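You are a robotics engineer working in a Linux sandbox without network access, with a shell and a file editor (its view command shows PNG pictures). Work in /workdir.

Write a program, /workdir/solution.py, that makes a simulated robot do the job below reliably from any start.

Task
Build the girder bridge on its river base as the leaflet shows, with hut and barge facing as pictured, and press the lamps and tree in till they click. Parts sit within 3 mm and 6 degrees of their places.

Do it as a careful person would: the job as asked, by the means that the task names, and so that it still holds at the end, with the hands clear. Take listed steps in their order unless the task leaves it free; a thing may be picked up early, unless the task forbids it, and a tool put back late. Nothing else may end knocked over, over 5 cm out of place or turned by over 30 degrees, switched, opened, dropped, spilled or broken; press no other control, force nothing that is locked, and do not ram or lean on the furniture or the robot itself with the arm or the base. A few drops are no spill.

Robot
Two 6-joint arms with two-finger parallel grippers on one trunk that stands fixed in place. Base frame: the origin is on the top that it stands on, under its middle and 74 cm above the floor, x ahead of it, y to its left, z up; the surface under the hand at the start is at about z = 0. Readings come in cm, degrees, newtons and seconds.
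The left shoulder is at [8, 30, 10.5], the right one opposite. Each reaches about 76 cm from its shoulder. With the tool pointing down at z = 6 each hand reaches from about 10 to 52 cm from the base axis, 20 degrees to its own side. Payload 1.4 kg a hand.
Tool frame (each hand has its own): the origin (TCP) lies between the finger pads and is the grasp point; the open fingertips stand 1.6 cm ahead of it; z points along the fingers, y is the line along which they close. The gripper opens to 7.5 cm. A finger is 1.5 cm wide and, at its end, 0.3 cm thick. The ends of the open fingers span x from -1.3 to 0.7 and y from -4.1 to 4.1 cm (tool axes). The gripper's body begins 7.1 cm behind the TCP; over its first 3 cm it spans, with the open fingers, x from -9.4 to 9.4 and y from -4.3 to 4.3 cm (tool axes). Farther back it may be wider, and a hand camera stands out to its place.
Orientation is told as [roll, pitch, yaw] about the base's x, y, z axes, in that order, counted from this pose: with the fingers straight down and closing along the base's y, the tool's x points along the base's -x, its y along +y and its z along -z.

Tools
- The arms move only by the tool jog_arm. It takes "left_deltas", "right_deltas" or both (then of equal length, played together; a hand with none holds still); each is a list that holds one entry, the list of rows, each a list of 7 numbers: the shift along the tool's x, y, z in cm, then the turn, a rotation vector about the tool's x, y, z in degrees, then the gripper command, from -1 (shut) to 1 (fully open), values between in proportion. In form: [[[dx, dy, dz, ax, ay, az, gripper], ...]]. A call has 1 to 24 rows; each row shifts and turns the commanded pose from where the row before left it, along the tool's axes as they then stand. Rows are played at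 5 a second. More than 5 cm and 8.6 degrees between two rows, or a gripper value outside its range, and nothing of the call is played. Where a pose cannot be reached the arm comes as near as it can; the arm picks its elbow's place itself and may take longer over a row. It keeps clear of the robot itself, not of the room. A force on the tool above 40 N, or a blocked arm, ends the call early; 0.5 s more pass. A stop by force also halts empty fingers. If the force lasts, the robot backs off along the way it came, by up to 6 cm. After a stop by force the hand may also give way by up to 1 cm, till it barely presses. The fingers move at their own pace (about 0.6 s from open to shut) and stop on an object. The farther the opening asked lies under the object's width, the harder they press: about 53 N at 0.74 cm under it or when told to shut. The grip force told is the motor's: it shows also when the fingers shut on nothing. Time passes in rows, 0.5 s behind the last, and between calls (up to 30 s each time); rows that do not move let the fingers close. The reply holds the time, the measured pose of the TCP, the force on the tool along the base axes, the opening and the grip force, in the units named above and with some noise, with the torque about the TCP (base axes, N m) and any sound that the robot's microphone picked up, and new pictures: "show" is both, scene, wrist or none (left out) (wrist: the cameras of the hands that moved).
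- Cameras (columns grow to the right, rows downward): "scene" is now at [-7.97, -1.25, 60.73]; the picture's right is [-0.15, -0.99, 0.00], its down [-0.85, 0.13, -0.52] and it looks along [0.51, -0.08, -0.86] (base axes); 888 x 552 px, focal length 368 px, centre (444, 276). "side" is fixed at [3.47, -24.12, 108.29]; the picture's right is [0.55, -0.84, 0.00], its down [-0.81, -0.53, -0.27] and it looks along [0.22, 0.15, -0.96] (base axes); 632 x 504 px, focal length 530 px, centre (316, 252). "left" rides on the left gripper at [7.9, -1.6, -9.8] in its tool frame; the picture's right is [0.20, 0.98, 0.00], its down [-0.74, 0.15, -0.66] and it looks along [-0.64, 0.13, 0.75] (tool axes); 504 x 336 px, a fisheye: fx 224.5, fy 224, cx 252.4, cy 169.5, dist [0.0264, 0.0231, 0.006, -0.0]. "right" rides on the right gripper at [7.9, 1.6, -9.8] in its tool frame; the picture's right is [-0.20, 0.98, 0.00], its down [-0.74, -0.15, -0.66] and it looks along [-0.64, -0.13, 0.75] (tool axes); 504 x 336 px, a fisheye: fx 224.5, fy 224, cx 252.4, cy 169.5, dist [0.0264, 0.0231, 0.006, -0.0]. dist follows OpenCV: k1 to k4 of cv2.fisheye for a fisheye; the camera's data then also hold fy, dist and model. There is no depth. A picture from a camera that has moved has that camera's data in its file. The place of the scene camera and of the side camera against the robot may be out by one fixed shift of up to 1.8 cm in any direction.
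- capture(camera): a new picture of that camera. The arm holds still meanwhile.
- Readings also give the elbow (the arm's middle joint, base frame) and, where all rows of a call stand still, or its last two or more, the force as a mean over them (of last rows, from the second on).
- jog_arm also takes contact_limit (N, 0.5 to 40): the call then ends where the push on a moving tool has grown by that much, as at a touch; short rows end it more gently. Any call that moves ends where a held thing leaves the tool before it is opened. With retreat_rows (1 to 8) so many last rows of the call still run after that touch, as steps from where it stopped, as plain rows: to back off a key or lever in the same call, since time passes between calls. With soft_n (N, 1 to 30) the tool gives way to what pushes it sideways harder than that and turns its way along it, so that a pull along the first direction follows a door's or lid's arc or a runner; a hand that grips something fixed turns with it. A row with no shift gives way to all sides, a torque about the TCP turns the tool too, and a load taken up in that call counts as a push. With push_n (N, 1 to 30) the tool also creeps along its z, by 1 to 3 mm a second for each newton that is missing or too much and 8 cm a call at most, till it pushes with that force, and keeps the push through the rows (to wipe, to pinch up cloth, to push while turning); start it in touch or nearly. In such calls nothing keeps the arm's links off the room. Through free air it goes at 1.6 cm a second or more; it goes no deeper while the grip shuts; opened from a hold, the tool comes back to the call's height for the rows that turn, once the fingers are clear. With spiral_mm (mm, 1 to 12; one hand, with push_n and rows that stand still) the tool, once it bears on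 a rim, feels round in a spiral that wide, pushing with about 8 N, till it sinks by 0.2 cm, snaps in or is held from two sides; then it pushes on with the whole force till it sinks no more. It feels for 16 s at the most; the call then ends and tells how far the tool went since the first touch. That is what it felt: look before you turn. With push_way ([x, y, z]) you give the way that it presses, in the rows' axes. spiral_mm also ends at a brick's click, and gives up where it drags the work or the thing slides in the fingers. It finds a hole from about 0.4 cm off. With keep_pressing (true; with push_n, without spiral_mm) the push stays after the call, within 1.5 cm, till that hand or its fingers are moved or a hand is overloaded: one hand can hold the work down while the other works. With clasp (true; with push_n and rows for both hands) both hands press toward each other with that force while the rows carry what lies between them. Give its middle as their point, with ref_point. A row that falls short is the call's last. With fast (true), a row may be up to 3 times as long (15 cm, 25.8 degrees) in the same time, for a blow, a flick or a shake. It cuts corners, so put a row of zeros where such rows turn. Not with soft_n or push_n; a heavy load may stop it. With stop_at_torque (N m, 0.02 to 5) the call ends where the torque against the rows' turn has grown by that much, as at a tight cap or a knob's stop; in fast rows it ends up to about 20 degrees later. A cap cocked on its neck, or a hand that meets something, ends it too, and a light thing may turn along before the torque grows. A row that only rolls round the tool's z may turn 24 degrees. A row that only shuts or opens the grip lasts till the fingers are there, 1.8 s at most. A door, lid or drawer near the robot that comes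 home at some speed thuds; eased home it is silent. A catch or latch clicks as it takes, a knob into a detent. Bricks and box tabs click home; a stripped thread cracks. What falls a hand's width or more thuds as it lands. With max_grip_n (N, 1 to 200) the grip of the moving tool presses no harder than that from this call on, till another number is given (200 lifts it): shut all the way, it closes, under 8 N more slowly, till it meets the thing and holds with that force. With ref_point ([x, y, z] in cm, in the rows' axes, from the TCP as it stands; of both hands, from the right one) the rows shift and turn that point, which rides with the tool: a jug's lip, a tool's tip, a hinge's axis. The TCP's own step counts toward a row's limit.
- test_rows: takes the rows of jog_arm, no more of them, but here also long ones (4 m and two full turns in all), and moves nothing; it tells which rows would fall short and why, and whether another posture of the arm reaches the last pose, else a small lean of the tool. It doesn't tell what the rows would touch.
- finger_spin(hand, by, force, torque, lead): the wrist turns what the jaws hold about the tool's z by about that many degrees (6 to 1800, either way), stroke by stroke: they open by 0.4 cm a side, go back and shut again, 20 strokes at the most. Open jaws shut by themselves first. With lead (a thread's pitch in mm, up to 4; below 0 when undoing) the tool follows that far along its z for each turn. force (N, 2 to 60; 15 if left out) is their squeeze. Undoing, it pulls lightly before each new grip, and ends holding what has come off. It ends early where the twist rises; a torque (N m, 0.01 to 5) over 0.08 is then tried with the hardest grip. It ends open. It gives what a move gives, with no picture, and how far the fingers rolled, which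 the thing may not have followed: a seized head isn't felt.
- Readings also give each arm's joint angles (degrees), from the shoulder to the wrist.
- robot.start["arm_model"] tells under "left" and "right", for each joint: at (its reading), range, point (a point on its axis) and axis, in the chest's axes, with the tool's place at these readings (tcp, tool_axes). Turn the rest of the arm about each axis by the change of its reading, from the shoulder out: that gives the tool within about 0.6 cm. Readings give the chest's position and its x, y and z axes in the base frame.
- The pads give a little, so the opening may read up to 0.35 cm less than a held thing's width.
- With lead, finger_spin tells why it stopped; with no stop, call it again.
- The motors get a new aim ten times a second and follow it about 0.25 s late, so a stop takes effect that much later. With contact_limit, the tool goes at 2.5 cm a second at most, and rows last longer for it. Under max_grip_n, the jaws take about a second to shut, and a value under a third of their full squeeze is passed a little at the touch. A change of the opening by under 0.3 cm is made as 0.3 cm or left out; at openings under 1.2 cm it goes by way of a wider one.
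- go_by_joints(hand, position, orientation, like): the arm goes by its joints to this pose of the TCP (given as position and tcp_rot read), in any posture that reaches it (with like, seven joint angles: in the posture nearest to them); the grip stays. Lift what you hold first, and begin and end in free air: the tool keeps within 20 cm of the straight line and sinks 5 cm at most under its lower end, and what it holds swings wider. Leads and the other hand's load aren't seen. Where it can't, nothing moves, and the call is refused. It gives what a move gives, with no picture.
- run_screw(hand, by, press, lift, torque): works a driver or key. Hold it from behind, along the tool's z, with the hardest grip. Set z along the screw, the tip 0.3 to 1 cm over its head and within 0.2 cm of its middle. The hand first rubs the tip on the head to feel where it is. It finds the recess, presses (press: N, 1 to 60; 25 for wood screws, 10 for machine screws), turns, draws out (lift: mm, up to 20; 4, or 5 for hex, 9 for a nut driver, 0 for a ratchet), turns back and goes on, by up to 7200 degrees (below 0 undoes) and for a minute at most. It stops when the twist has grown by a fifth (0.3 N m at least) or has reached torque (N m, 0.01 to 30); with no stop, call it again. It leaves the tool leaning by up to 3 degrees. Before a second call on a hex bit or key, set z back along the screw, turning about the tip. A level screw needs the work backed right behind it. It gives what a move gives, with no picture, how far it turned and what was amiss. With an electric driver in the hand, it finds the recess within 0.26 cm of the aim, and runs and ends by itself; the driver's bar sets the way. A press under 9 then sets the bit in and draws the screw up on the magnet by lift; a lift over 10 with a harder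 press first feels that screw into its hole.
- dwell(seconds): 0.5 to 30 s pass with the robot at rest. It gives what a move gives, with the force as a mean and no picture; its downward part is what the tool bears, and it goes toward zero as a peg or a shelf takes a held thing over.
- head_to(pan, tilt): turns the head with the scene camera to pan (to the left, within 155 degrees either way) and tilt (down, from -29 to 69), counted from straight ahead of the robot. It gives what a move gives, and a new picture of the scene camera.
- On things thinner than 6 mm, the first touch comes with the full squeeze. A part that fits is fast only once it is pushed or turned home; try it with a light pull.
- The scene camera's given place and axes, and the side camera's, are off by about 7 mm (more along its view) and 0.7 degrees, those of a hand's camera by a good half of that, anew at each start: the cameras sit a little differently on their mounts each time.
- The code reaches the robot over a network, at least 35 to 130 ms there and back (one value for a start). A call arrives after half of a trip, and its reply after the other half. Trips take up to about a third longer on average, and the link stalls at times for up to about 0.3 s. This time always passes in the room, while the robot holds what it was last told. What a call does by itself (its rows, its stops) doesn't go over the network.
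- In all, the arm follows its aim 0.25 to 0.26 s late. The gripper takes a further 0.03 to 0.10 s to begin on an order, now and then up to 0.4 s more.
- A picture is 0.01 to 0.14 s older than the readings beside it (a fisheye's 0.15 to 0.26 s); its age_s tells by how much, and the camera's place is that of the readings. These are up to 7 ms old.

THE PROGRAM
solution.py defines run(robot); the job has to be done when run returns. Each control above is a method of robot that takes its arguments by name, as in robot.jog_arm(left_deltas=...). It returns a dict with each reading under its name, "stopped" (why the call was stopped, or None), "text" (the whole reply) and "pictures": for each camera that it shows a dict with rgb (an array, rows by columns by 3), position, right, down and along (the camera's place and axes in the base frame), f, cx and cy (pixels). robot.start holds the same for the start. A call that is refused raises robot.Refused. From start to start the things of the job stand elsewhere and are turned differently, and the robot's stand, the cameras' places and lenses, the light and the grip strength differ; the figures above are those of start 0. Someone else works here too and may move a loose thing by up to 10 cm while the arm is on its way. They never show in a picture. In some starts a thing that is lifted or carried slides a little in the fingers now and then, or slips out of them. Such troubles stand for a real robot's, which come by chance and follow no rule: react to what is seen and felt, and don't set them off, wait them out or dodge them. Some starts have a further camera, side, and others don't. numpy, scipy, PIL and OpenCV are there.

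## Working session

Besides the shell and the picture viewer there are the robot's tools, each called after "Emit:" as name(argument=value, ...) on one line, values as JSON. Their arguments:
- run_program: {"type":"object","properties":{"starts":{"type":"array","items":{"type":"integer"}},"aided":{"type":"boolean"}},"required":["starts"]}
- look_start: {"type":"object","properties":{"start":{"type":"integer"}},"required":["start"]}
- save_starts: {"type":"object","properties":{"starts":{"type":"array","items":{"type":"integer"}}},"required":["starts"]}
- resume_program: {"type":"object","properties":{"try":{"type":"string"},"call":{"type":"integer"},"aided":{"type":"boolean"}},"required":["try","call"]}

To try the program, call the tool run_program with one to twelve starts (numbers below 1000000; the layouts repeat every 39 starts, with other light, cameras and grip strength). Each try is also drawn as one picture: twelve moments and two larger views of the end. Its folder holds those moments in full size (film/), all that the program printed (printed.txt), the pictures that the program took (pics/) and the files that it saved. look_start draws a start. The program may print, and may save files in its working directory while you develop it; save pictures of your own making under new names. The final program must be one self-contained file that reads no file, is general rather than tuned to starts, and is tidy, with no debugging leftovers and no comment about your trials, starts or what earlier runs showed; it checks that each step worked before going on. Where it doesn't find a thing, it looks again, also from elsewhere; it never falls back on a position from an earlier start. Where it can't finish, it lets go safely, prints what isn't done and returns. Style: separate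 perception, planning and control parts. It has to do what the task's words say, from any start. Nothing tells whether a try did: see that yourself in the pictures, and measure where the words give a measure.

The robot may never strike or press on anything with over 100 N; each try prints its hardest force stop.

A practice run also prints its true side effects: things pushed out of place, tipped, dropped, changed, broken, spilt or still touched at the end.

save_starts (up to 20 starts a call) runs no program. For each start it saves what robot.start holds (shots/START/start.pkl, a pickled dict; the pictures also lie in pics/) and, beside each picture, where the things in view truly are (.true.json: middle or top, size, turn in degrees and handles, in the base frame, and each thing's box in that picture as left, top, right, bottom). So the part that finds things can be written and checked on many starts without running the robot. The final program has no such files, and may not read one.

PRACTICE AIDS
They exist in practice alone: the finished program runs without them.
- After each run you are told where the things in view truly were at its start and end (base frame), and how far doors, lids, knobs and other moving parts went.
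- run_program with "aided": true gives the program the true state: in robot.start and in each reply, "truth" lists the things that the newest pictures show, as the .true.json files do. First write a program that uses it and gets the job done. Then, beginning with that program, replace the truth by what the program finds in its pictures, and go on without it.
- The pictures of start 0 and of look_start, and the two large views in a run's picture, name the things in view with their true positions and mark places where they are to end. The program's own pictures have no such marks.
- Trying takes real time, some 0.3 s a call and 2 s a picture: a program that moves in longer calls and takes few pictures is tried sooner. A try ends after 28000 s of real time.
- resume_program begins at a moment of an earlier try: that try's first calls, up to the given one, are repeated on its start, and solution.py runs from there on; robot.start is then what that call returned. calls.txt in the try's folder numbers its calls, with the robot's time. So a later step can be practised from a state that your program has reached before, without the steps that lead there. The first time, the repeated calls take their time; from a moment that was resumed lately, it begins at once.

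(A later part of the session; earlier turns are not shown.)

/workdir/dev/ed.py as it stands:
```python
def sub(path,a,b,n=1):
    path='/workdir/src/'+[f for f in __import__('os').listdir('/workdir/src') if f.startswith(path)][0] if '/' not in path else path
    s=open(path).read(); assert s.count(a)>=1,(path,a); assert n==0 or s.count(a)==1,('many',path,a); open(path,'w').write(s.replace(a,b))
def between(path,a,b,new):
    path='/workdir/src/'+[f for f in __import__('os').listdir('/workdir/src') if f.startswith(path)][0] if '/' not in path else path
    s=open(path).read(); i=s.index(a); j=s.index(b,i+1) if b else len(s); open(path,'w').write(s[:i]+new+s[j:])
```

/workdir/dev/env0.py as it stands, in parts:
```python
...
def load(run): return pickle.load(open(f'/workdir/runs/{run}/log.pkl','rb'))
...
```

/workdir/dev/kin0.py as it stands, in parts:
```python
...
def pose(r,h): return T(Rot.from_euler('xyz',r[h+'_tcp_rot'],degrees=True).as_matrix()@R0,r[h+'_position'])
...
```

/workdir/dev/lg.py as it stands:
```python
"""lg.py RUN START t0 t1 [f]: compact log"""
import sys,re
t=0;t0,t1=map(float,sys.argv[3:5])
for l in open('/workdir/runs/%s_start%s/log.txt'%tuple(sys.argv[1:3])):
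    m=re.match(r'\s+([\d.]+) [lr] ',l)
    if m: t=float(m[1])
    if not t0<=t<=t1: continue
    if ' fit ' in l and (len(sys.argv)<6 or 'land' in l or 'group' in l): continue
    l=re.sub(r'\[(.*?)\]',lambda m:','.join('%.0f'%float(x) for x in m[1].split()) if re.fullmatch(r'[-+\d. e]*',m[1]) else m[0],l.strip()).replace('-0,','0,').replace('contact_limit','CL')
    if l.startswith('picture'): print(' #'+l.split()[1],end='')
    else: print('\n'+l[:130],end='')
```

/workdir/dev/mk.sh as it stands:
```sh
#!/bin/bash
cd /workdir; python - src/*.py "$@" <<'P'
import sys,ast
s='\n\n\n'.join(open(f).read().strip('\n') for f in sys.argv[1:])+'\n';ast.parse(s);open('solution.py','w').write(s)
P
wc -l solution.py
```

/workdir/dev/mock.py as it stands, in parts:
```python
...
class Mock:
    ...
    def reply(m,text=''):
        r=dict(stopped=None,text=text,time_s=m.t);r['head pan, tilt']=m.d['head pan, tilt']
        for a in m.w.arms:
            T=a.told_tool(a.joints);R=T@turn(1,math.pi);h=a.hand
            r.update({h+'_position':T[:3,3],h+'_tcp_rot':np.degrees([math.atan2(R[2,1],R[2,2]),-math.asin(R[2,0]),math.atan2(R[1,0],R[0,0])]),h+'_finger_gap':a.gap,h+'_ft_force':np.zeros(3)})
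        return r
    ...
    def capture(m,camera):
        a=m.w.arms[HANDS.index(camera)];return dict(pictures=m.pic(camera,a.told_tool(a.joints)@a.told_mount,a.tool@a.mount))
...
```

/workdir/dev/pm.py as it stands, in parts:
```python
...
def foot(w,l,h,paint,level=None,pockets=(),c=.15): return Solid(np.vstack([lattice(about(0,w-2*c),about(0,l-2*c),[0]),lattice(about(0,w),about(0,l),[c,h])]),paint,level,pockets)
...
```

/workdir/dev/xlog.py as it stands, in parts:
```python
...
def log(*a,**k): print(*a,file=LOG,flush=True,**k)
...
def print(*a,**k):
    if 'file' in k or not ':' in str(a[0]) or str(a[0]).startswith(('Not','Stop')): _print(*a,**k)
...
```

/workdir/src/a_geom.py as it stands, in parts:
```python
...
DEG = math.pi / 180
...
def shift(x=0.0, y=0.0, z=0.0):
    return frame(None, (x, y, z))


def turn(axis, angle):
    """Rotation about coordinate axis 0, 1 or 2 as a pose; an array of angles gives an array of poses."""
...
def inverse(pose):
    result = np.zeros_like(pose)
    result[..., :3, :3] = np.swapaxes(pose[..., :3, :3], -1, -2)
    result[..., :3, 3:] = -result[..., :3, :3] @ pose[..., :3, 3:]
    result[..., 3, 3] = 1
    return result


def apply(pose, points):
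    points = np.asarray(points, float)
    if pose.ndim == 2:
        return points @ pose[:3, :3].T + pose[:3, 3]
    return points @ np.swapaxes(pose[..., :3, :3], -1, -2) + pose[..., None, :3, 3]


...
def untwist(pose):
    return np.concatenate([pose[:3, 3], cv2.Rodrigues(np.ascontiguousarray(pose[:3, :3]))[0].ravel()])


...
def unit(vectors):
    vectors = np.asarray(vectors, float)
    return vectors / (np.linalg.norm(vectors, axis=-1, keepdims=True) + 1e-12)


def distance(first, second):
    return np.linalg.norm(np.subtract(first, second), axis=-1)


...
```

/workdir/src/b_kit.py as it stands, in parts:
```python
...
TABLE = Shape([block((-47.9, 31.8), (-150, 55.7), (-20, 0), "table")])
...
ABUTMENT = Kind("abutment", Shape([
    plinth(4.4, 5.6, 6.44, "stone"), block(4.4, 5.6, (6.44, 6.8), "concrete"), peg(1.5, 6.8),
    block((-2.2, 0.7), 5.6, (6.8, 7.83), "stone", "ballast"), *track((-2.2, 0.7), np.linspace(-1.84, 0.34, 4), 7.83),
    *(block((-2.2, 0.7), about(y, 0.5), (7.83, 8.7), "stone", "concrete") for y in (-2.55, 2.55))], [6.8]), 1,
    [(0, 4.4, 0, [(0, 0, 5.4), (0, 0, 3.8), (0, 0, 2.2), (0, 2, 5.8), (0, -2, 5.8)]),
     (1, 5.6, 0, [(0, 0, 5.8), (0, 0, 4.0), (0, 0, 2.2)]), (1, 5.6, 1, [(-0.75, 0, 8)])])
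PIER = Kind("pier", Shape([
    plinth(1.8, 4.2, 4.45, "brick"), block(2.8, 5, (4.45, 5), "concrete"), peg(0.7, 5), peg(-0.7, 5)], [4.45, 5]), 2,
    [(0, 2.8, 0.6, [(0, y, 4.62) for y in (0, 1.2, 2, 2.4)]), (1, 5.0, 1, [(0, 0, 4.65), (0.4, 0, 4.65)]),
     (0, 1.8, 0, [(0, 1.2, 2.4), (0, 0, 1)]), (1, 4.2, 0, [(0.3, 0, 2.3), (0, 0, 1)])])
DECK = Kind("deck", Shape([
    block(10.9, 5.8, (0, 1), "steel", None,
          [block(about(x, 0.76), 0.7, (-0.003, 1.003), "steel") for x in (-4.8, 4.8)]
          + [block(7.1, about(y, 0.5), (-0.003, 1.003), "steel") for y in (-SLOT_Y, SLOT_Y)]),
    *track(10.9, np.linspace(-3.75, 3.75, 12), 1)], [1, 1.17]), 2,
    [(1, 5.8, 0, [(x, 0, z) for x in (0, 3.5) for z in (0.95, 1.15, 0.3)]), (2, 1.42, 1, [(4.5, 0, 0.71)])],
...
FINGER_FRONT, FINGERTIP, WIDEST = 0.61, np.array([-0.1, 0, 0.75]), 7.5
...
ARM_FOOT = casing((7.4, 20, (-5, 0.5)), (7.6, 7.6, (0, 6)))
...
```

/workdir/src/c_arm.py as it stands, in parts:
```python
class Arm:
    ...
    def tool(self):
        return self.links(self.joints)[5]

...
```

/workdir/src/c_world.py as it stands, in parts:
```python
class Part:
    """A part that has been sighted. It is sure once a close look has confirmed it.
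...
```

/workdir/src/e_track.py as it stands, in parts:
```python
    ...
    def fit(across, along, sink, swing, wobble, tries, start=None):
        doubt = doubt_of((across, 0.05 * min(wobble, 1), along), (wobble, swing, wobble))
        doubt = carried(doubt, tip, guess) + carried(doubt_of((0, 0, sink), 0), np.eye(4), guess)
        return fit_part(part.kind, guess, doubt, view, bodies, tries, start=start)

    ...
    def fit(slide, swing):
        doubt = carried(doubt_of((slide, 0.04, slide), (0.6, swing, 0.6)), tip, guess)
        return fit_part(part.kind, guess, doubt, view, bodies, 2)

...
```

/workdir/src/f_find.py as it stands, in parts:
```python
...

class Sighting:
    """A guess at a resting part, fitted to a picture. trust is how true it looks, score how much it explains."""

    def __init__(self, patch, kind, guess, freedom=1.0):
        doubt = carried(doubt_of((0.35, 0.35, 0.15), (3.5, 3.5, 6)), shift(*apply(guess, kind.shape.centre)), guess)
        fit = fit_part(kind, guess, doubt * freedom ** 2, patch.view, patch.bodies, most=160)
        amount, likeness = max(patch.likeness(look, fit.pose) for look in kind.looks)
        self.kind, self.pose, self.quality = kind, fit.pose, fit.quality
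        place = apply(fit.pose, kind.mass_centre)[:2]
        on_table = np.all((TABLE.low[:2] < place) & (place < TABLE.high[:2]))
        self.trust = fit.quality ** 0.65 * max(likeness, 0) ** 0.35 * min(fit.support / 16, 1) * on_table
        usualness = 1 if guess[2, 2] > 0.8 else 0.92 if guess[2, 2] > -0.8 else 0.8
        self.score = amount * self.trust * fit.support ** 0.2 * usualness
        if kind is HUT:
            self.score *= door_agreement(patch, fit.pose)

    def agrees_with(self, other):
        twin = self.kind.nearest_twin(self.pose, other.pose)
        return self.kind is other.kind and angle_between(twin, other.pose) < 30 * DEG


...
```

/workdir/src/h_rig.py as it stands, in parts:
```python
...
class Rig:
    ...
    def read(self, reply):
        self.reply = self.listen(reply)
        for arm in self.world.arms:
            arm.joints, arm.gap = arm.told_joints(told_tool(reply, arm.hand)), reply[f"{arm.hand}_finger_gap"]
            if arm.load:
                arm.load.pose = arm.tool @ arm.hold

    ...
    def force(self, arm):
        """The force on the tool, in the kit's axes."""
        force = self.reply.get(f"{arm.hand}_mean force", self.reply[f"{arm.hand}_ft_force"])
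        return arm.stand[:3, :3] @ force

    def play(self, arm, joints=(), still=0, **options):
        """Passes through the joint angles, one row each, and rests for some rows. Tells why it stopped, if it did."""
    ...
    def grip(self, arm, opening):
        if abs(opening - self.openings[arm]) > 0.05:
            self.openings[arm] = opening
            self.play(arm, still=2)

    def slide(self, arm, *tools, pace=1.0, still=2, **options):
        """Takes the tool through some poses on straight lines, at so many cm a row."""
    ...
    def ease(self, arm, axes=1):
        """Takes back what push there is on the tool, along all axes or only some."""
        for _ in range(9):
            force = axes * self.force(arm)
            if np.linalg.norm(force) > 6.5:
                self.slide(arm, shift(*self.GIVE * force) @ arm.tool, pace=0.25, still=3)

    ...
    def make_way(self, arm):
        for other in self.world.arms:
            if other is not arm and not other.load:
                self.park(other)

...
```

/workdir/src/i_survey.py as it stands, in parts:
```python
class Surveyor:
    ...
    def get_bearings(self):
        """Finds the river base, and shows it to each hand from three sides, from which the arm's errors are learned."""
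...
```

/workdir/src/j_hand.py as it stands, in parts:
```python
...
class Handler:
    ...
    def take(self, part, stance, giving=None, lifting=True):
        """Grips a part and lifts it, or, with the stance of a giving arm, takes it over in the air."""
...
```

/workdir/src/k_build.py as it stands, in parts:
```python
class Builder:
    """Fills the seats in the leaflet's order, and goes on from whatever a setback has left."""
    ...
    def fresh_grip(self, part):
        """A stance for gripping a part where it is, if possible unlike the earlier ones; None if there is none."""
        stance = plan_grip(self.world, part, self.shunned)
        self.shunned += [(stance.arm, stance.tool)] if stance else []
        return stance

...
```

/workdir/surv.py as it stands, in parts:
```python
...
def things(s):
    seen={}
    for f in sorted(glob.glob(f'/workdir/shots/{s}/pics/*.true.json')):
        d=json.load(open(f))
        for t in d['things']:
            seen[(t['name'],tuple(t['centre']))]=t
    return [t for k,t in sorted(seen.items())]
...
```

View /workdir/v/a.png

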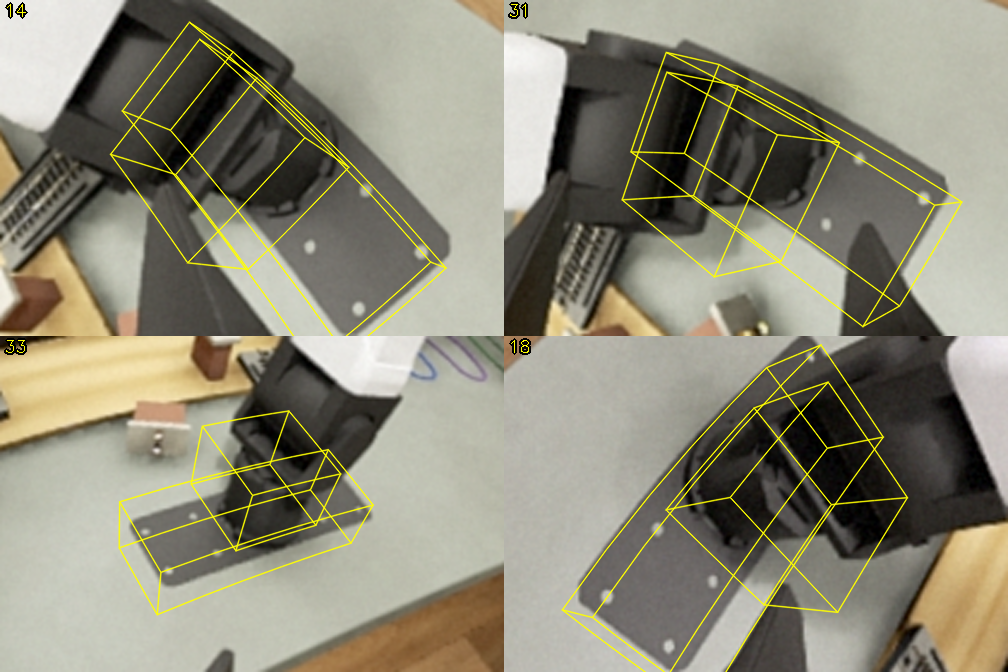

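```bash
cd /workdir/dev; cat > e8.py <<'EOF'
from ed import *
sub('f_','''        place = apply(fit.pose, kind.mass_centre)[:2]
        on_table = np.all((TABLE.low[:2] < place) & (place < TABLE.high[:2]))
        self.trust = fit.quality ** 0.65 * max(likeness, 0) ** 0.35 * min(fit.support / 16, 1) * on_table
''','''        possible = over_open_table(patch.bodies, apply(fit.pose, kind.mass_centre))
        self.trust = fit.quality ** 0.65 * max(likeness, 0) ** 0.35 * min(fit.support / 16, 1) * possible
''')
sub('f_','''class Sighting:
''','''def over_open_table(bodies, point):
    """Whether a point is over the table, and neither on nor behind an arm's foot, which looks like a dark part."""
    from_feet = [apply(inverse(pose), point) for shape, pose in bodies if shape is ARM_FOOT]
    over_table = np.all(((TABLE.low < point) & (point < TABLE.high))[:2])
    return over_table and all(x > 1.5 or abs(y) > 10 for x, y, _ in from_feet)


class Sighting:
''')
EOF
python e8.py; cat > t106.py <<'EOF'
from rl import *
for s in range(40):
    for t in surv.things(s):
        c=np.array(t['centre'])
        if c[0]<13.5 and 17<abs(c[1])<43: print(s,t['name'],c.round(1),round(t['tilt']),end=' | ')
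print();seen=set()
for d in sorted(glob.glob('/workdir/runs/01[2-8]_start*')):
    try: S=pickle.load(open(d+'/end.pkl','rb'))['stand']
    except Exception: continue
    for m in re.finditer(r'PLAN .* (barge|tree|lamp) \[(.*?)\]',open(d+'/log.txt').read()):
        c=apply(inverse(S),np.array(m[2].split(),float));seen.add(int(d.split('start')[1])%39)
        if c[0]<15: print(d[-8:],m[1],c.round(),end=' | ')
print('\nnot covered',set(range(39))-seen)
EOF
python t106.py
```

```text
0 brick pier [  9.3 -21.1   3.3] 2 | 15 brick pier [ 12.6 -18.2   2.9] 0 | 32 stone abutment [ 11.2 -18.3   4.4] 0 | 37 brick pier [ 12.4 -21.8   2.9] 0 | 39 brick pier [  9.3 -21.1   3.3] 2 | 
_start48 tree [10. -7.  4.] | start171 lamp [12.  7.  0.] | start171 lamp [12.  7.  0.] | start230 tree [ 9. 11.  4.] | start230 tree [ 9. 11.  4.] | start243 tree [ 9. -6.  4.] | 
not covered {0, 13, 6}
```

```bash
cd /workdir; ls -d runs/*start0 runs/*start39 runs/*start78 2>/dev/null; ls -d runs/* | sed 's/runs.//' | tr '\n' ' ' | cut -c1-900; for d in runs/*start0; do echo "== $d"; wc -l $d/calls.txt; tail -c 1500 $d/printed.txt; done | tail -60
```

```text
runs/000_start0
runs/003_start0
runs/007_start0
runs/008_start0
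runs/010_start0
000_start0 000_start18 000_start21 000_start3 000_start35 000_start5 000_start6 003_start0 004_start1 004_start5 005_start1 005_start20 005_start26 005_start36 005_start4 005_start8 006_start1 006_start20 007_start0 007_start13 007_start29 008_start0 008_start13 009_start10 009_start15 009_start17 009_start23 009_start5 009_start6 010_start0 010_start13 010_start21 010_start5 011_start41 011_start44 011_start45 011_start49 011_start52 011_start53 011_start56 011_start60 012_start42 012_start46 012_start48 012_start50 012_start57 012_start80 012_start83 012_start88 012_start92 012_start99 013_start50 013_start56 013_start57 013_start83 013_start92 013_start99 014_start139 014_start141 014_start142 014_start144 014_start145 014_start147 015_start157 015_start160 015_start164 015_start168 015_start171 015_start172 015_start175 015_start179 015_start182 015_start189 015_start190 015_start191
== runs/000_start0
== runs/003_start0
60 runs/003_start0/calls.txt
 [40.9, 30.2, 3.1], 'size': [10.4, 0.7, 4.2], 'yaw': -90.0, 'tilt': 0, 'foot_top_z': [1.0, 5.2]}, {'name': 'track deck', 'centre': [19.8, -23.1, 1.4], 'size': [10.9, 5.8, 1.3], 'yaw': -178.0, 'tilt': 8, 'foot_top_z': [0.0, 2.8]}, {'name': 'straight girder', 'centre': [33.3, 30.2, 2.5], 'size': [10.4, 0.7, 3.0], 'yaw': -90.0, 'tilt': 0, 'foot_top_z': [1.0, 4.0]}, {'name': 'straight girder', 'centre': [44.7, 30.2, 2.5], 'size': [10.4, 0.7, 3.0], 'yaw': -90.0, 'tilt': 0, 'foot_top_z': [1.0, 4.0]}, {'name': 'lineside hut', 'centre': [57.8, 32.2, 2.1], 'size': [3.7, 2.7, 4.2], 'yaw': -62.0, 'tilt': 0, 'foot_top_z': [0.0, 4.2]}, {'name': 'coal barge', 'centre': [18.2, 25.3, 1.5], 'size': [6.5, 2.2, 3.0], 'yaw': 94.0, 'tilt': 0, 'foot_top_z': [0.0, 3.0]}]
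1.299440860748291 time_s: 52.1
left_position: [39.9, 29.75, 11.94]
left_tcp_rot: [-0.2, -0.3, 0.1]
left_ft_force: [1.1, 0.5, 0.5]
left_moment: [-0.02, 0.02, -0.02]
left_finger_gap: 7.49
left_gripper_force: 0.1
left_joint angles: [0.3, 24.6, 0.0, 75.8, 79.3, 89.8, 0.4]
left_elbow: [19.01, 29.89, 34.51]
right_position: [25.01, -10.04, 12.07]
right_tcp_rot: [0.0, -0.1, 59.6]
right_ft_force: [0.8, 0.5, 0.7]
right_moment: [-0.01, 0.03, -0.04]
right_finger_gap: 7.49
right_gripper_force: 0.1
right_joint angles: [48.2, 10.1, 0.0, 94.6, 75.3, 90.0, -11.5]
right_elbow: [10.4, -25.11, 36.5]
chest position: [-0.02, 0.01, 10.5]
chest axes: [[1.0, 0.0, 0.0], [0.0, 1.0, 0.0], [0.0, 0.0, 1.0]]
head pan, tilt: [50.1, 64.9]
cpu 0.4159367084503174
2
== runs/007_start0
157 runs/007_start0/calls.txt
== runs/008_start0
302 runs/008_start0/calls.txt
['stopped', 'text', 'right hand would fall short', 'truth', 'pictures']
== runs/010_start0
1544 runs/010_start0/calls.txt
Not done: right pier, middle deck, right deck, rear right straight girder, front right straight girder, rear middle bowed girder, front middle bowed girder, left lamp, right lamp, treewc: runs/000_start0/calls.txt: No such file or directory
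tail: cannot open 'runs/000_start0/printed.txt' for reading: No such file or directory
```

```bash
cd /workdir/dev; grep "^PLAN\|SETBACK" ../runs/010_start0/log.txt | grep -i "pier" | cut -c1-130 | head -30; python lg.py 010 0 0 3000 | grep -B7 -A1 "does not come up" | cut -c1-150 | head -50
```

```text
PLAN left pier pier [  9.4 -38.8   3.8] t0 0.7 r(t20 w5.0) r(t20 w5.0) t=1079
  SETBACK the pier is not where it was
PLAN left pier pier [  9.4 -39.1   3.8] t0 0.8 r(t20 w2.8) r(t20 w2.8) t=1100
  SETBACK the pier is not where it was
PLAN left pier pier [  9.3 -39.    3.8] t0 3.0 r(t30 w2.8) r(t30 w2.8) t=1126
PLAN right pier pier [-32.4 -15.9   3.4] t4 7.1 l(t47 w5.0) l(t50 w5.0) t=1167
PLAN right pier pier [-32.4 -15.9   3.3] t4 7.9 r(t29 w2.8) r(t30 w2.8) r(t10 w5.0) r(t10 w5.0) t=1209
  SETBACK the pier does not come up
PLAN right pier pier [-32.6 -15.8   3.3] t4 6.0 held r(t28 w2.9) r(t10 w5.0) r(t10 w5.0) t=1234
PLAN right pier pier [-32.6 -15.8   3.3] t5 6.0 held r(t28 w2.9) r(t10 w5.0) r(t10 w5.0) t=1237
PLAN right pier pier [-32.6 -15.8   3.4] t5 6.0 held r(t28 w2.9) r(t10 w5.0) r(t10 w5.0) t=1240
PLAN right pier pier [-32.6 -15.8   3.4] t4 6.0 held r(t30 w2.9) r(t10 w5.0) r(t10 w5.0) t=1244
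PLAN right pier pier [-32.6 -15.8   3.4] t5 6.0 held r(t31 w2.9) r(t10 w5.0) r(t10 w5.0) t=1247
PLAN right pier pier [-32.6 -15.8   3.3] t5 6.0 held r(t31 w2.9) r(t10 w5.0) r(t10 w5.0) t=1251
PLAN right pier pier [-32.6 -15.8   3.4] t5 6.0 held r(t31 w2.9) r(t10 w5.0) r(t10 w5.0) t=1255
PLAN right pier pier [-32.6 -15.8   3.4] t5 6.1 held r(t32 w2.9) r(t10 w5.0) r(t10 w5.0) t=1258
PLAN right pier pier [-32.6 -15.8   3.4] t4 6.1 held r(t33 w2.9) r(t10 w5.0) r(t10 w5.0) t=1262
PLAN right pier pier [-32.6 -15.7   3.4] t5 6.1 held r(t32 w3.0) r(t10 w5.0) r(t10 w5.0) t=1266
PLAN right pier pier [-32.6 -15.7   3.4] t6 6.1 held r(t32 w2.9) r(t10 w5.0) r(t10 w5.0) t=1270
  SETBACK the pier has left the fingers
1215.0 l 15 fast miss -1,0,4 F -1,0,-2 gap 7.49
1219.9 l 19 fast miss 1,0,-2 F 0,-1,-1 gap 7.49
1226.5 r 25 fast miss 2,-1,1 F 2,0,0 gap 3.71
1227.6 r 0 miss  F 0,0,0 gap 4.19 #174
1229.7 r 4 miss 0,-1,1 F 2,0,0 gap 4.19 #175
1231.2 r 0 miss  F 1,-2,1 gap 2.69
1232.6 r 8 miss 1,0,-49 F -3,2,-2 gap 2.69 NOTE stops so far: 1, the hardest at 56 N stopped in row 4 (right hand): the force on t
SETBACK the pier does not come up
1233.7 r 0 miss  F -4,-1,-4 gap 2.69 NOTE stops so far: 1, the hardest at 56 N #176
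```

View /workdir/start0/pics/000_side.png

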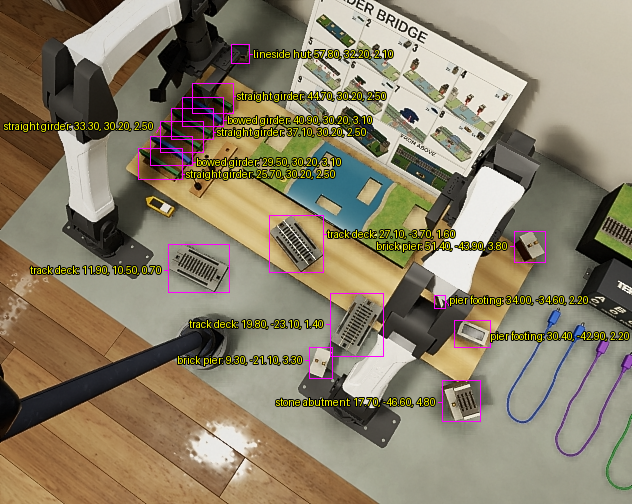

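```bash
cd /workdir/dev; awk '/^ +[0-9.]+ [lr] /{t=$1} t>=1167 && t<=1290' ../runs/010_start0/log.txt | grep -v " fit \|PLAN" | sed 's/  */ /g; s/stops so far: [0-9]*, the hardest at [0-9]* N//; s/cpu.*//' | cut -c1-330 | head -64; ls ../runs/010_start0; grep -n "pier" ../runs/008_start0/log.txt | grep "PLAN\|SETB" | head
```

```text
 1170.9 r 6 fast miss [ 0.08 1.96 -0.61] F [-0. 1. -1.] gap 3.71
 1177.4 r 24 fast miss [ 0.85 -2.49 -2.51] F [ 0. 2. -2.] gap 3.71
 1179.6 l 8 fast miss [-0.58 1.91 -1.1 ] F [0. 1. 1.] gap 3.9
 1187.1 l 29 fast miss [-1.17 1.15 1.73] F [0. 0. 1.] gap 3.9
 1188.4 l 0 miss F [ 0. -0. 1.] gap 7.49
 picture 169 left 
 1190.9 l 6 miss [-1.23 -5.81 5.47] F [-0. 4. 3.] gap 7.49
 1192.3 l 2 miss [-1.02 -5.29 4.07] F [-0. 0. 5.] gap 7.49
 1193.6 l 1 miss [-1.02 -4.98 3.79] F [-1. -1. 5.] gap 7.49
 picture 170 left 
 1194.8 l 1 miss [-3.29 -5.96 4.9 ] F [-0. -2. 5.] gap 7.49 NOTE left hand out of reach, approached as far as the arm can: row 1 (row 1: the arm would meet the robot's body; short by 1.0 cm and 2.0 degrees)
 SETBACK out of reach
 1196.7 l 4 miss [ 2.06 12.82 -12.79] F [ 0. -3. -0.] gap 7.49
 picture 171 None 
 1201.2 l 11 fast miss [ 1.22 -3.15 0.64] F [-1. 0. -1.] gap 7.49
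 1203.9 l 8 fast miss [-1.91 0.73 1.01] F [-0. -0. 1.] gap 7.49
 picture 172 left 
 APPRAISE 1 pie -> pier [-32.4 -15.9 3.3] t4 trust 0.51 lead 2.00
 1206.3 l 6 fast miss [-1.68 1.46 -2.7 ] F [-0. -1. -1.] gap 7.49
 1209.4 l 10 fast miss [1.37 0.12 4.29] F [-2. 4. -0.] gap 7.49
 picture 173 left 
 APPRAISE 2 pie -> pier [-32.4 -15.9 3.3] t4 trust 0.50 lead 1.74
 1215.0 l 15 fast miss [-1.23 -0.36 3.5 ] F [-1. 0. -2.] gap 7.49
 1219.9 l 19 fast miss [ 1.13 0.41 -1.52] F [ 0. -1. -1.] gap 7.49
 1226.5 r 25 fast miss [ 1.8 -1.21 0.85] F [2. 0. 0.] gap 3.71
 1227.6 r 0 miss F [ 0. -0. 0.] gap 4.19
 picture 174 right 
 1229.7 r 4 miss [-0.29 -1.28 0.65] F [2. 0. 0.] gap 4.19
 picture 175 right 
 1231.2 r 0 miss F [ 1. -2. 1.] gap 2.69
 1232.6 r 8 miss [ 1.02 -0.25 -49.41] F [-3. 2. -2.] gap 2.69 NOTE  stopped in row 4 (right hand): the force on the tool passed its limit at 56 N (the readings are from after the stop); the commanded pose is now the measured one
 SETBACK the pier does not come up
 1233.7 r 0 miss F [-4. -1. -4.] gap 2.69 NOTE 
 picture 176 right 
 1236.1 r 9 fast miss [-143.61 -15.3 -121.79] F [-2. 2. -3.] gap 2.69 NOTE  stopped in row 3 (right hand): the force on the tool passed its limit at 40 N (the readings are from after the stop); the commanded pose is now the measured one
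 SETBACK stopped in row 3 (right hand): the force on the tool passed its limit at 40 N (the readings are from after the stop); the commanded pose is now the measured one
 1237.1 r 0 miss F [-2. 1. -3.] gap 2.69 NOTE 
 picture 177 right 
 1239.4 r 5 fast miss [-29.79 4.25 -60.13] F [-1. 2. -1.] gap 2.69 NOTE  stopped in row 3 (right hand): the force on the tool passed its limit at 42 N (the readings are from after the stop); the commanded pose is now the measured one
 SETBACK stopped in row 3 (right hand): the force on the tool passed its limit at 42 N (the readings are from after the stop); the commanded pose is now the measured one
 1240.4 r 0 miss F [-3. 2. -3.] gap 2.69 NOTE 
 picture 178 right 
 1242.8 r 6 fast miss [-35.68 -89.32 -44.71] F [-1. 5. -5.] gap 2.69 NOTE  stopped in row 3 (right hand): the force on the tool passed its limit at 50 N (the readings are from after the stop); the commanded pose is now the measured one
 SETBACK stopped in row 3 (right hand): the force on the tool passed its limit at 50 N (the readings are from after the stop); the commanded pose is now the measured one
 1243.9 r 0 miss F [-3. 3. -5.] gap 2.69 NOTE 
 picture 179 right 
 1246.4 r 11 fast miss [-193.18 16.07 -108.75] F [-5. 0. -7.] gap 2.69 NOTE  stopped in row 3 (right hand): the force on the tool passed its limit at 45 N (the readings are from after the stop); the commanded pose is now the measured one
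 SETBACK stopped in row 3 (right hand): the force on the tool passed its limit at 45 N (the readings are from after the stop); the commanded pose is now the measured one
 1247.4 r 0 miss F [-3. 1. -4.] gap 2.69 NOTE 
 picture 180 right 
 1250.0 r 13 fast miss [-181.33 71.07 -169.83] F [-5. 2. -5.] gap 2.69 NOTE  stopped in row 3 (right hand): the force on the tool passed its limit at 45 N (the readings are from after the stop); the commanded pose is now the measured one
 SETBACK stopped in row 3 (right hand): the force on the tool passed its limit at 45 N (the readings are from after the stop); the commanded pose is now the measured one
 1251.1 r 0 miss F [-4. 2. -4.] gap 2.69 NOTE 
 picture 181 right 
 1253.7 r 15 fast miss [-266.59 91.63 -149.67] F [-3. 3. -3.] gap 2.69 NOTE  stopped in row 3 (right hand): the force on the tool passed its limit at 44 N (the readings are from after the stop); the commanded pose is now the measured one
 SETBACK stopped in row 3 (right hand): the force on the tool passed its limit at 44 N (the readings are from after the stop); the commanded pose is now the measured one
 1254.8 r 0 miss F [-3. 1. -3.] gap 2.69 NOTE 
 picture 182 right 
 1257.4 r 5 fast miss [-26.58 -27.86 -51.58] F [-4. 1. -5.] gap 2.69 NOTE  stopped in row 3 (right hand): the force on the tool passed its limit at 52 N (the readings are from after the stop); the commanded pose is now the measured one
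 SETBACK stopped in row 3 (right hand): the force on the tool passed its limit at 52 N (the readings are from after the stop); the commanded pose is now the measured one
 1258.5 r 0 miss F [-3. 1. -4.] gap 2.69 NOTE 
 picture 183 right 
 1261.1 r 9 fast miss [ -59.32 -182.85 -44.08] F [-1. 2. -2.] gap 2.69 NOTE  stopped in row 3 (right hand): the force on the tool passed its limit at 45 N (the readings are from after the stop); the commanded pose is now the measured one
 SETBACK stopped in row 3 (right hand): the force on the tool passed its limit at 45 N (the readings are from after the stop); the commanded pose is now the measured one
calls.txt
end.pkl
film
film.png
log.pkl
log.txt
pics
printed.txt
solution.pygrep: ../runs/008_start0/log.txt: No such file or directory
```

```bash
cd /workdir/dev; cat > e9.py <<'EOF'
from ed import *
between('f_','def over_open_table','class Sighting','''def plausible(bodies, kind, pose):
    """Whether a part may rest so. What seems to have toppled on or behind an arm's foot is the edge of that foot."""
    centre = apply(pose, kind.mass_centre)
    from_feet = [apply(inverse(place), centre) for shape, place in bodies if shape is ARM_FOOT]
    over_table = np.all(((TABLE.low < centre) & (centre < TABLE.high))[:2])
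    return over_table and (pose[2, 2] > 0.8 or all(x > 2.5 or abs(y) > 10 for x, y, _ in from_feet))


''')
sub('f_','''        possible = over_open_table(patch.bodies, apply(fit.pose, kind.mass_centre))
        self.trust = fit.quality ** 0.65 * max(likeness, 0) ** 0.35 * min(fit.support / 16, 1) * possible
''','''        self.trust = fit.quality ** 0.65 * max(likeness, 0) ** 0.35 * min(fit.support / 16, 1)
        self.trust *= plausible(patch.bodies, kind, fit.pose)
''')
EOF
python e9.py; cat > xstuck.py <<'EOF'
def run(robot):
    np.set_printoptions(precision=2,suppress=True,linewidth=200,legacy='1.25')
    b=Builder(robot);rig,w=b.rig,b.world;b.surveyor.get_bearings();rig.make_way(None)
    def add(k,c,yaw):
        P=w.stand@shift(*c)@turn(2,yaw*DEG)@shift(*-k.shape.centre);p=Part(k,P);p.sure=True;w.parts.append(p);return p
    T=[t for t in robot.start['truth'] if t['name']=='brick pier' and t['centre'][0]<12][0];print(T)
    add(DECK,(19.8,-23.1,1.4),-178);add(DECK,(11.9,10.5,.7),0);add(ABUTMENT,(17.7,-46.6,4.8),0)
    p=add(PIER,T['centre'],T['yaw']);p.pose[:2,3]=(-32.5,-15.9);p.slack=.3;w.wary=False
    for _ in range(4):
        st=b.fresh_grip(p)
        try: b.handler.take(p,st,lifting=False);break
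        except Setback as e: print('setback',e);p.slack=.3
    a=st.arm;t0=a.tool;print(a.hand,st.width,a.tool)
    def rep(n,pic=True):
        tr=robot.capture(camera='side').get('truth',[]) if pic else []
        print(n,'t',rig.reply['time_s'],'d',(a.tool-t0)[:3,3]*10,'rot',untwist(a.tool@inverse(t0))[3:]/DEG,'F',rig.force(a).round(),'M',rig.reply[a.hand+'_moment'],a.gap,[(t['centre'],t['yaw'],t['tilt']) for t in tr if t['name']=='brick pier' and t['centre'][0]<25],rig.reply['stopped'])
    rep('held')
    try:
        for way in ((0,0,1),(0,1,0.3),(1,0,0.3)):
            rig.play(a,still=20,push_n=22,push_way=(unit(way)@a.tool[:3,:3]).tolist(),keep_pressing=True);rep(way,False)
            for _ in range(3): rig.read(robot.dwell(seconds=15));rep(' dwell',False)
            rig.ease(a);rep('eased')
            if distance(a.tool[:3,3],t0[:3,3])>2: return
        for ax,deg in ((2,5),(2,-10),(2,5),(0,-5),(0,10),(0,-5)):
            c=apply(a.tool,FINGERTIP);rig.slide(a,shift(*c)@turn(ax,deg*DEG)@shift(*-c)@a.tool,still=8);rep((ax,deg))
    except Setback as e: print('setback',e)
    rig.grip(a,st.gap);rep('open')
EOF
./mk.sh dev/xstuck.py
```

```text
2787 solution.py
```

Emit:
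run_program(starts=[0], aided=true)

```text
start 0: the program ran to its end; ended at 255 s after 65 calls; force stops 3, the hardest at 46 N; side effects: none; picture: runs/019_start0/film.png
truly, at the start (base frame, cm): stone abutment middle [47.6, -32.6, 5.3], turned 50.0 degrees; pier footing middle [34.0, -34.6, 2.2], turned -43.0 degrees; brick pier middle [51.4, -43.9, 3.8], turned 148.0 degrees; stone abutment middle [17.7, -46.6, 4.8], turned 140.0 degrees; pier footing middle [30.4, -42.9, 2.2], turned -171.0 degrees; brick pier middle [9.3, -21.1, 3.3], turned -78.0 degrees; track deck middle [11.9, 10.5, 0.7], turned 97.0 degrees; straight girder middle [25.7, 30.2, 2.5], turned -90.0 degrees; straight girder middle [37.1, 30.2, 2.5], turned -90.0 degrees; track deck middle [27.1, -3.7, 1.6], turned -109.0 degrees; bowed girder middle [29.5, 30.2, 3.1], turned -90.0 degrees; bowed girder middle [40.9, 30.2, 3.1], turned -90.0 degrees; track deck middle [19.8, -23.1, 1.4], turned -178.0 degrees; straight girder middle [33.3, 30.2, 2.5], turned -90.0 degrees; straight girder middle [44.7, 30.2, 2.5], turned -90.0 degrees; lineside hut middle [57.8, 32.2, 2.1], turned -62.0 degrees
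truly, at the end (base frame, cm): stone abutment middle [47.6, -32.6, 5.3], turned 50.0 degrees; pier footing middle [34.0, -34.6, 2.2], turned -43.0 degrees; brick pier middle [51.4, -43.9, 3.8], turned 148.0 degrees; stone abutment middle [17.7, -46.6, 4.8], turned 140.0 degrees; pier footing middle [30.4, -42.9, 2.2], turned -171.0 degrees; brick pier middle [9.5, -20.9, 3.3], turned -76.0 degrees; track deck middle [11.9, 10.5, 0.7], turned 97.0 degrees; straight girder middle [25.7, 30.2, 2.5], turned -90.0 degrees; straight girder middle [37.1, 30.2, 2.5], turned -90.0 degrees; track deck middle [27.1, -3.7, 1.6], turned -109.0 degrees; bowed girder middle [29.5, 30.2, 3.1], turned -90.0 degrees; bowed girder middle [40.9, 30.2, 3.1], turned -90.0 degrees; track deck middle [19.8, -23.1, 1.4], turned -178.0 degrees; straight girder middle [33.3, 30.2, 2.5], turned -90.0 degrees; straight girder middle [44.7, 30.2, 2.5], turned -90.0 degrees; lineside hut middle [57.8, 32.2, 2.1], turned -62.0 degrees
2.69 [([9.4, -20.9, 3.3], -77.0, 4)] None
(0, 1, 0.3) t 141.4 d [0.53 0.34 1.83] rot [-6.75 -1.11  2.25] F [ -7. -14. -20.] M [-0.1, -0.07, -0.05] 2.72 [] stopped in row 10 (right hand): the force on the tool passed its limit at 40 N (the readings are from after the stop); the commanded pose is now the measured one
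 dwell t 157.0 d [0.43 0.52 1.91] rot [-6.73 -1.2   2.14] F [-0. -0. -4.] M [0.4, 0.1, -0.1] 2.72 [] None
 dwell t 172.7 d [0.33 0.52 1.91] rot [-6.73 -1.2   2.04] F [-1. -1. -3.] M [-0.07, -0.04, -0.12] 2.72 [] None
 dwell t 188.3 d [0.33 0.52 1.91] rot [-6.73 -1.2   2.04] F [-1. -1. -4.] M [-0.07, -0.07, -0.12] 2.72 [] None
eased t 188.3 d [0.33 0.52 1.91] rot [-6.73 -1.2   2.04] F [-1. -1. -4.] M [-0.07, -0.07, -0.12] 2.72 [([9.4, -20.9, 3.3], -76.0, 4)] None
(1, 0, 0.3) t 189.7 d [1.22 0.17 2.31] rot [-6.96  1.89  1.05] F [-12.  -3. -19.] M [-0.27, -0.04, 0.12] 2.69 [] stopped in row 4 (right hand): the force on the tool passed its limit at 43 N (the readings are from after the stop); the commanded pose is now the measured one
 dwell t 205.3 d [1.31 0.06 2.2 ] rot [-6.94  1.8   1.05] F [-1.  0. -6.] M [-0.1, -0.02, 0.04] 2.69 [] None
 dwell t 221.0 d [1.31 0.06 2.3 ] rot [-6.94  1.8   1.05] F [-2. -0. -5.] M [-0.06, 0.0, -0.08] 2.69 [] None
 dwell t 236.6 d [1.3  0.06 2.29] rot [-6.92  1.7   0.94] F [-2. -1. -5.] M [0.35, 0.05, -0.08] 2.69 [] None
eased t 236.6 d [1.3  0.06 2.29] rot [-6.92  1.7   0.94] F [-2. -1. -5.] M [0.35, 0.05, -0.08] 2.69 [([9.5, -20.9, 3.3], -76.0, 4)] None
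(2, 5) t 239.4 d [0.19 0.62 1.84] rot [-7.76  0.97  3.21] F [ 1. -4. -3.] M [0.47, 0.16, -0.64] 2.72 [([9.5, -20.9, 3.3], -76.0, 4)] None
(2, -10) t 242.4 d [ 1.86 -0.39  2.37] rot [-6.09  1.97 -0.81] F [-3.  2. -4.] M [0.11, 0.05, 0.52] 2.69 [([9.5, -20.9, 3.3], -76.0, 4)] None
(2, 5) t 245.2 d [1.22 0.47 2.4 ] rot [-7.06  1.88  0.67] F [-2. -5. -5.] M [0.45, 0.08, -0.24] 2.69 [([9.5, -20.9, 3.3], -76.0, 4)] None
(0, -5) t 247.9 d [1.36 1.06 2.5 ] rot [-11.72   2.03   1.46] F [-1. -5. -5.] M [0.55, 0.18, -0.16] 2.72 [([9.5, -20.9, 3.3], -76.0, 4)] None
(0, 10) t 250.9 d [ 1.38 -0.48  2.47] rot [-2.51  1.1   0.13] F [-1.  4. -2.] M [-0.12, -0.03, -0.08] 2.69 [([9.5, -20.9, 3.3], -76.0, 4)] None
(0, -5) t 253.7 d [1.11 0.67 2.82] rot [-6.66  1.32  1.69] F [-0. -5. -3.] M [0.24, 0.13, -0.16] 2.69 [([9.5, -20.9, 3.3], -76.0, 4)] None
open t 255.1 d [2.2  0.48 2.74] rot [-6.91  1.17  1.45] F [-1. -2. -2.] M [0.02, 0.04, 0.01] 4.19 [([9.5, -20.9, 3.3], -76.0, 4)] None
```

```bash
cd /workdir; ls; ls dev; cat dev/mk.sh; wc -l src/*.py; awk 'length>120' src/*.py; python dev/lint.py
```

```text
dev
log.pkl
log.txt
pics
runs
shots
solution.py
src
src_bak015
src_bak016
src_bak018
start0
surv.py
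v
ba.py
bank.py
cal.pkl
cal2.pkl
cam0.py
cams.pkl
crops.py
crops2.py
ds.py
e1.py
e2.py
e3.py
e4.py
e5.py
e6.py
e7.py
e8.py
e9.py
ed.py
endm.py
ends.py
env.py
env0.py
ev.py
ev_fit.py
ex0.py
extra.pkl
fin.pkl
fin0.pkl
fin1.pkl
gs.py
ins.py
kin0.py
kits.pkl
leaf.py
lg.py
lint.py
mk.sh
mock.py
mock0.py
ms.py
o0.txt
o1.txt
old_geom.py
old_view.py
par.sh
pd.py
pe.sh
pm.py
ribs.pkl
rl.py
run1.py
run2.py
run3.py
rz.py
self.pkl
sheet.py
show.py
sim0.py
slips.py
src_012
t1.py
t10.py
t100.py
t101.py
t101.txt
t102.py
t103.py
t104.py
t104.txt
t105.py
t106.py
t11.py
t12.py
t13.py
t14.py
t15.py
t16.py
t17.py
t18.py
t19.py
t2.py
t20.py
t21.py
t22.py
t23.py
t24.py
t25.py
t26.py
t27.py
t28.py
t29.py
t3.py
t30.py
t31.py
t32.py
t33.py
t34.py
t35.py
t36.py
t37.py
t38.py
t39.py
t4.py
t40.py
t41.py
t42.py
t43.py
t44.py
t45.py
t46.py
t47.py
t48.py
t49.py
t5.py
t50.py
t51.py
t52.py
t53.py
t54.py
t55.py
t6.py
t60.py
t61.py
t62.py
t63.py
t64.py
t65.py
t66.py
t67.py
t68.py
t68b.py
t7.py
t70.py
t71.py
t72.py
t73.py
t74.py
t75.py
t76.py
t77.py
t78.py
t8.py
t80.py
t81.py
t82.py
t83.py
t84.py
t85.py
t86.py
t87.py
t88.py
t89.py
t9.py
t90.py
t91.py
t92.py
t93.py
t94.py
t95.py
t96.py
t97.py
t98.py
t99.py
two.sh
wc017_0.pkl
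wc017_1.pkl
wi.py
wit0.pkl
wit1.pkl
x1.py
x2.py
x3.py
xdrop.py
xlog.py
xstuck.py
#!/bin/bash
cd /workdir; python - src/*.py "$@" <<'P'
import sys,ast
s='\n\n\n'.join(open(f).read().strip('\n') for f in sys.argv[1:])+'\n';ast.parse(s);open('solution.py','w').write(s)
P
wc -l solution.py
   254 src/a_geom.py
   283 src/b_kit.py
   171 src/c_arm.py
    87 src/c_world.py
   227 src/d_view.py
   214 src/e_track.py
   272 src/f_find.py
   573 src/g_plan.py
   157 src/h_rig.py
   134 src/i_survey.py
   217 src/j_hand.py
   154 src/k_build.py
  2743 total
unused ['__init__', '_', 'run']
undefined {'refusal', 'setback'}
```

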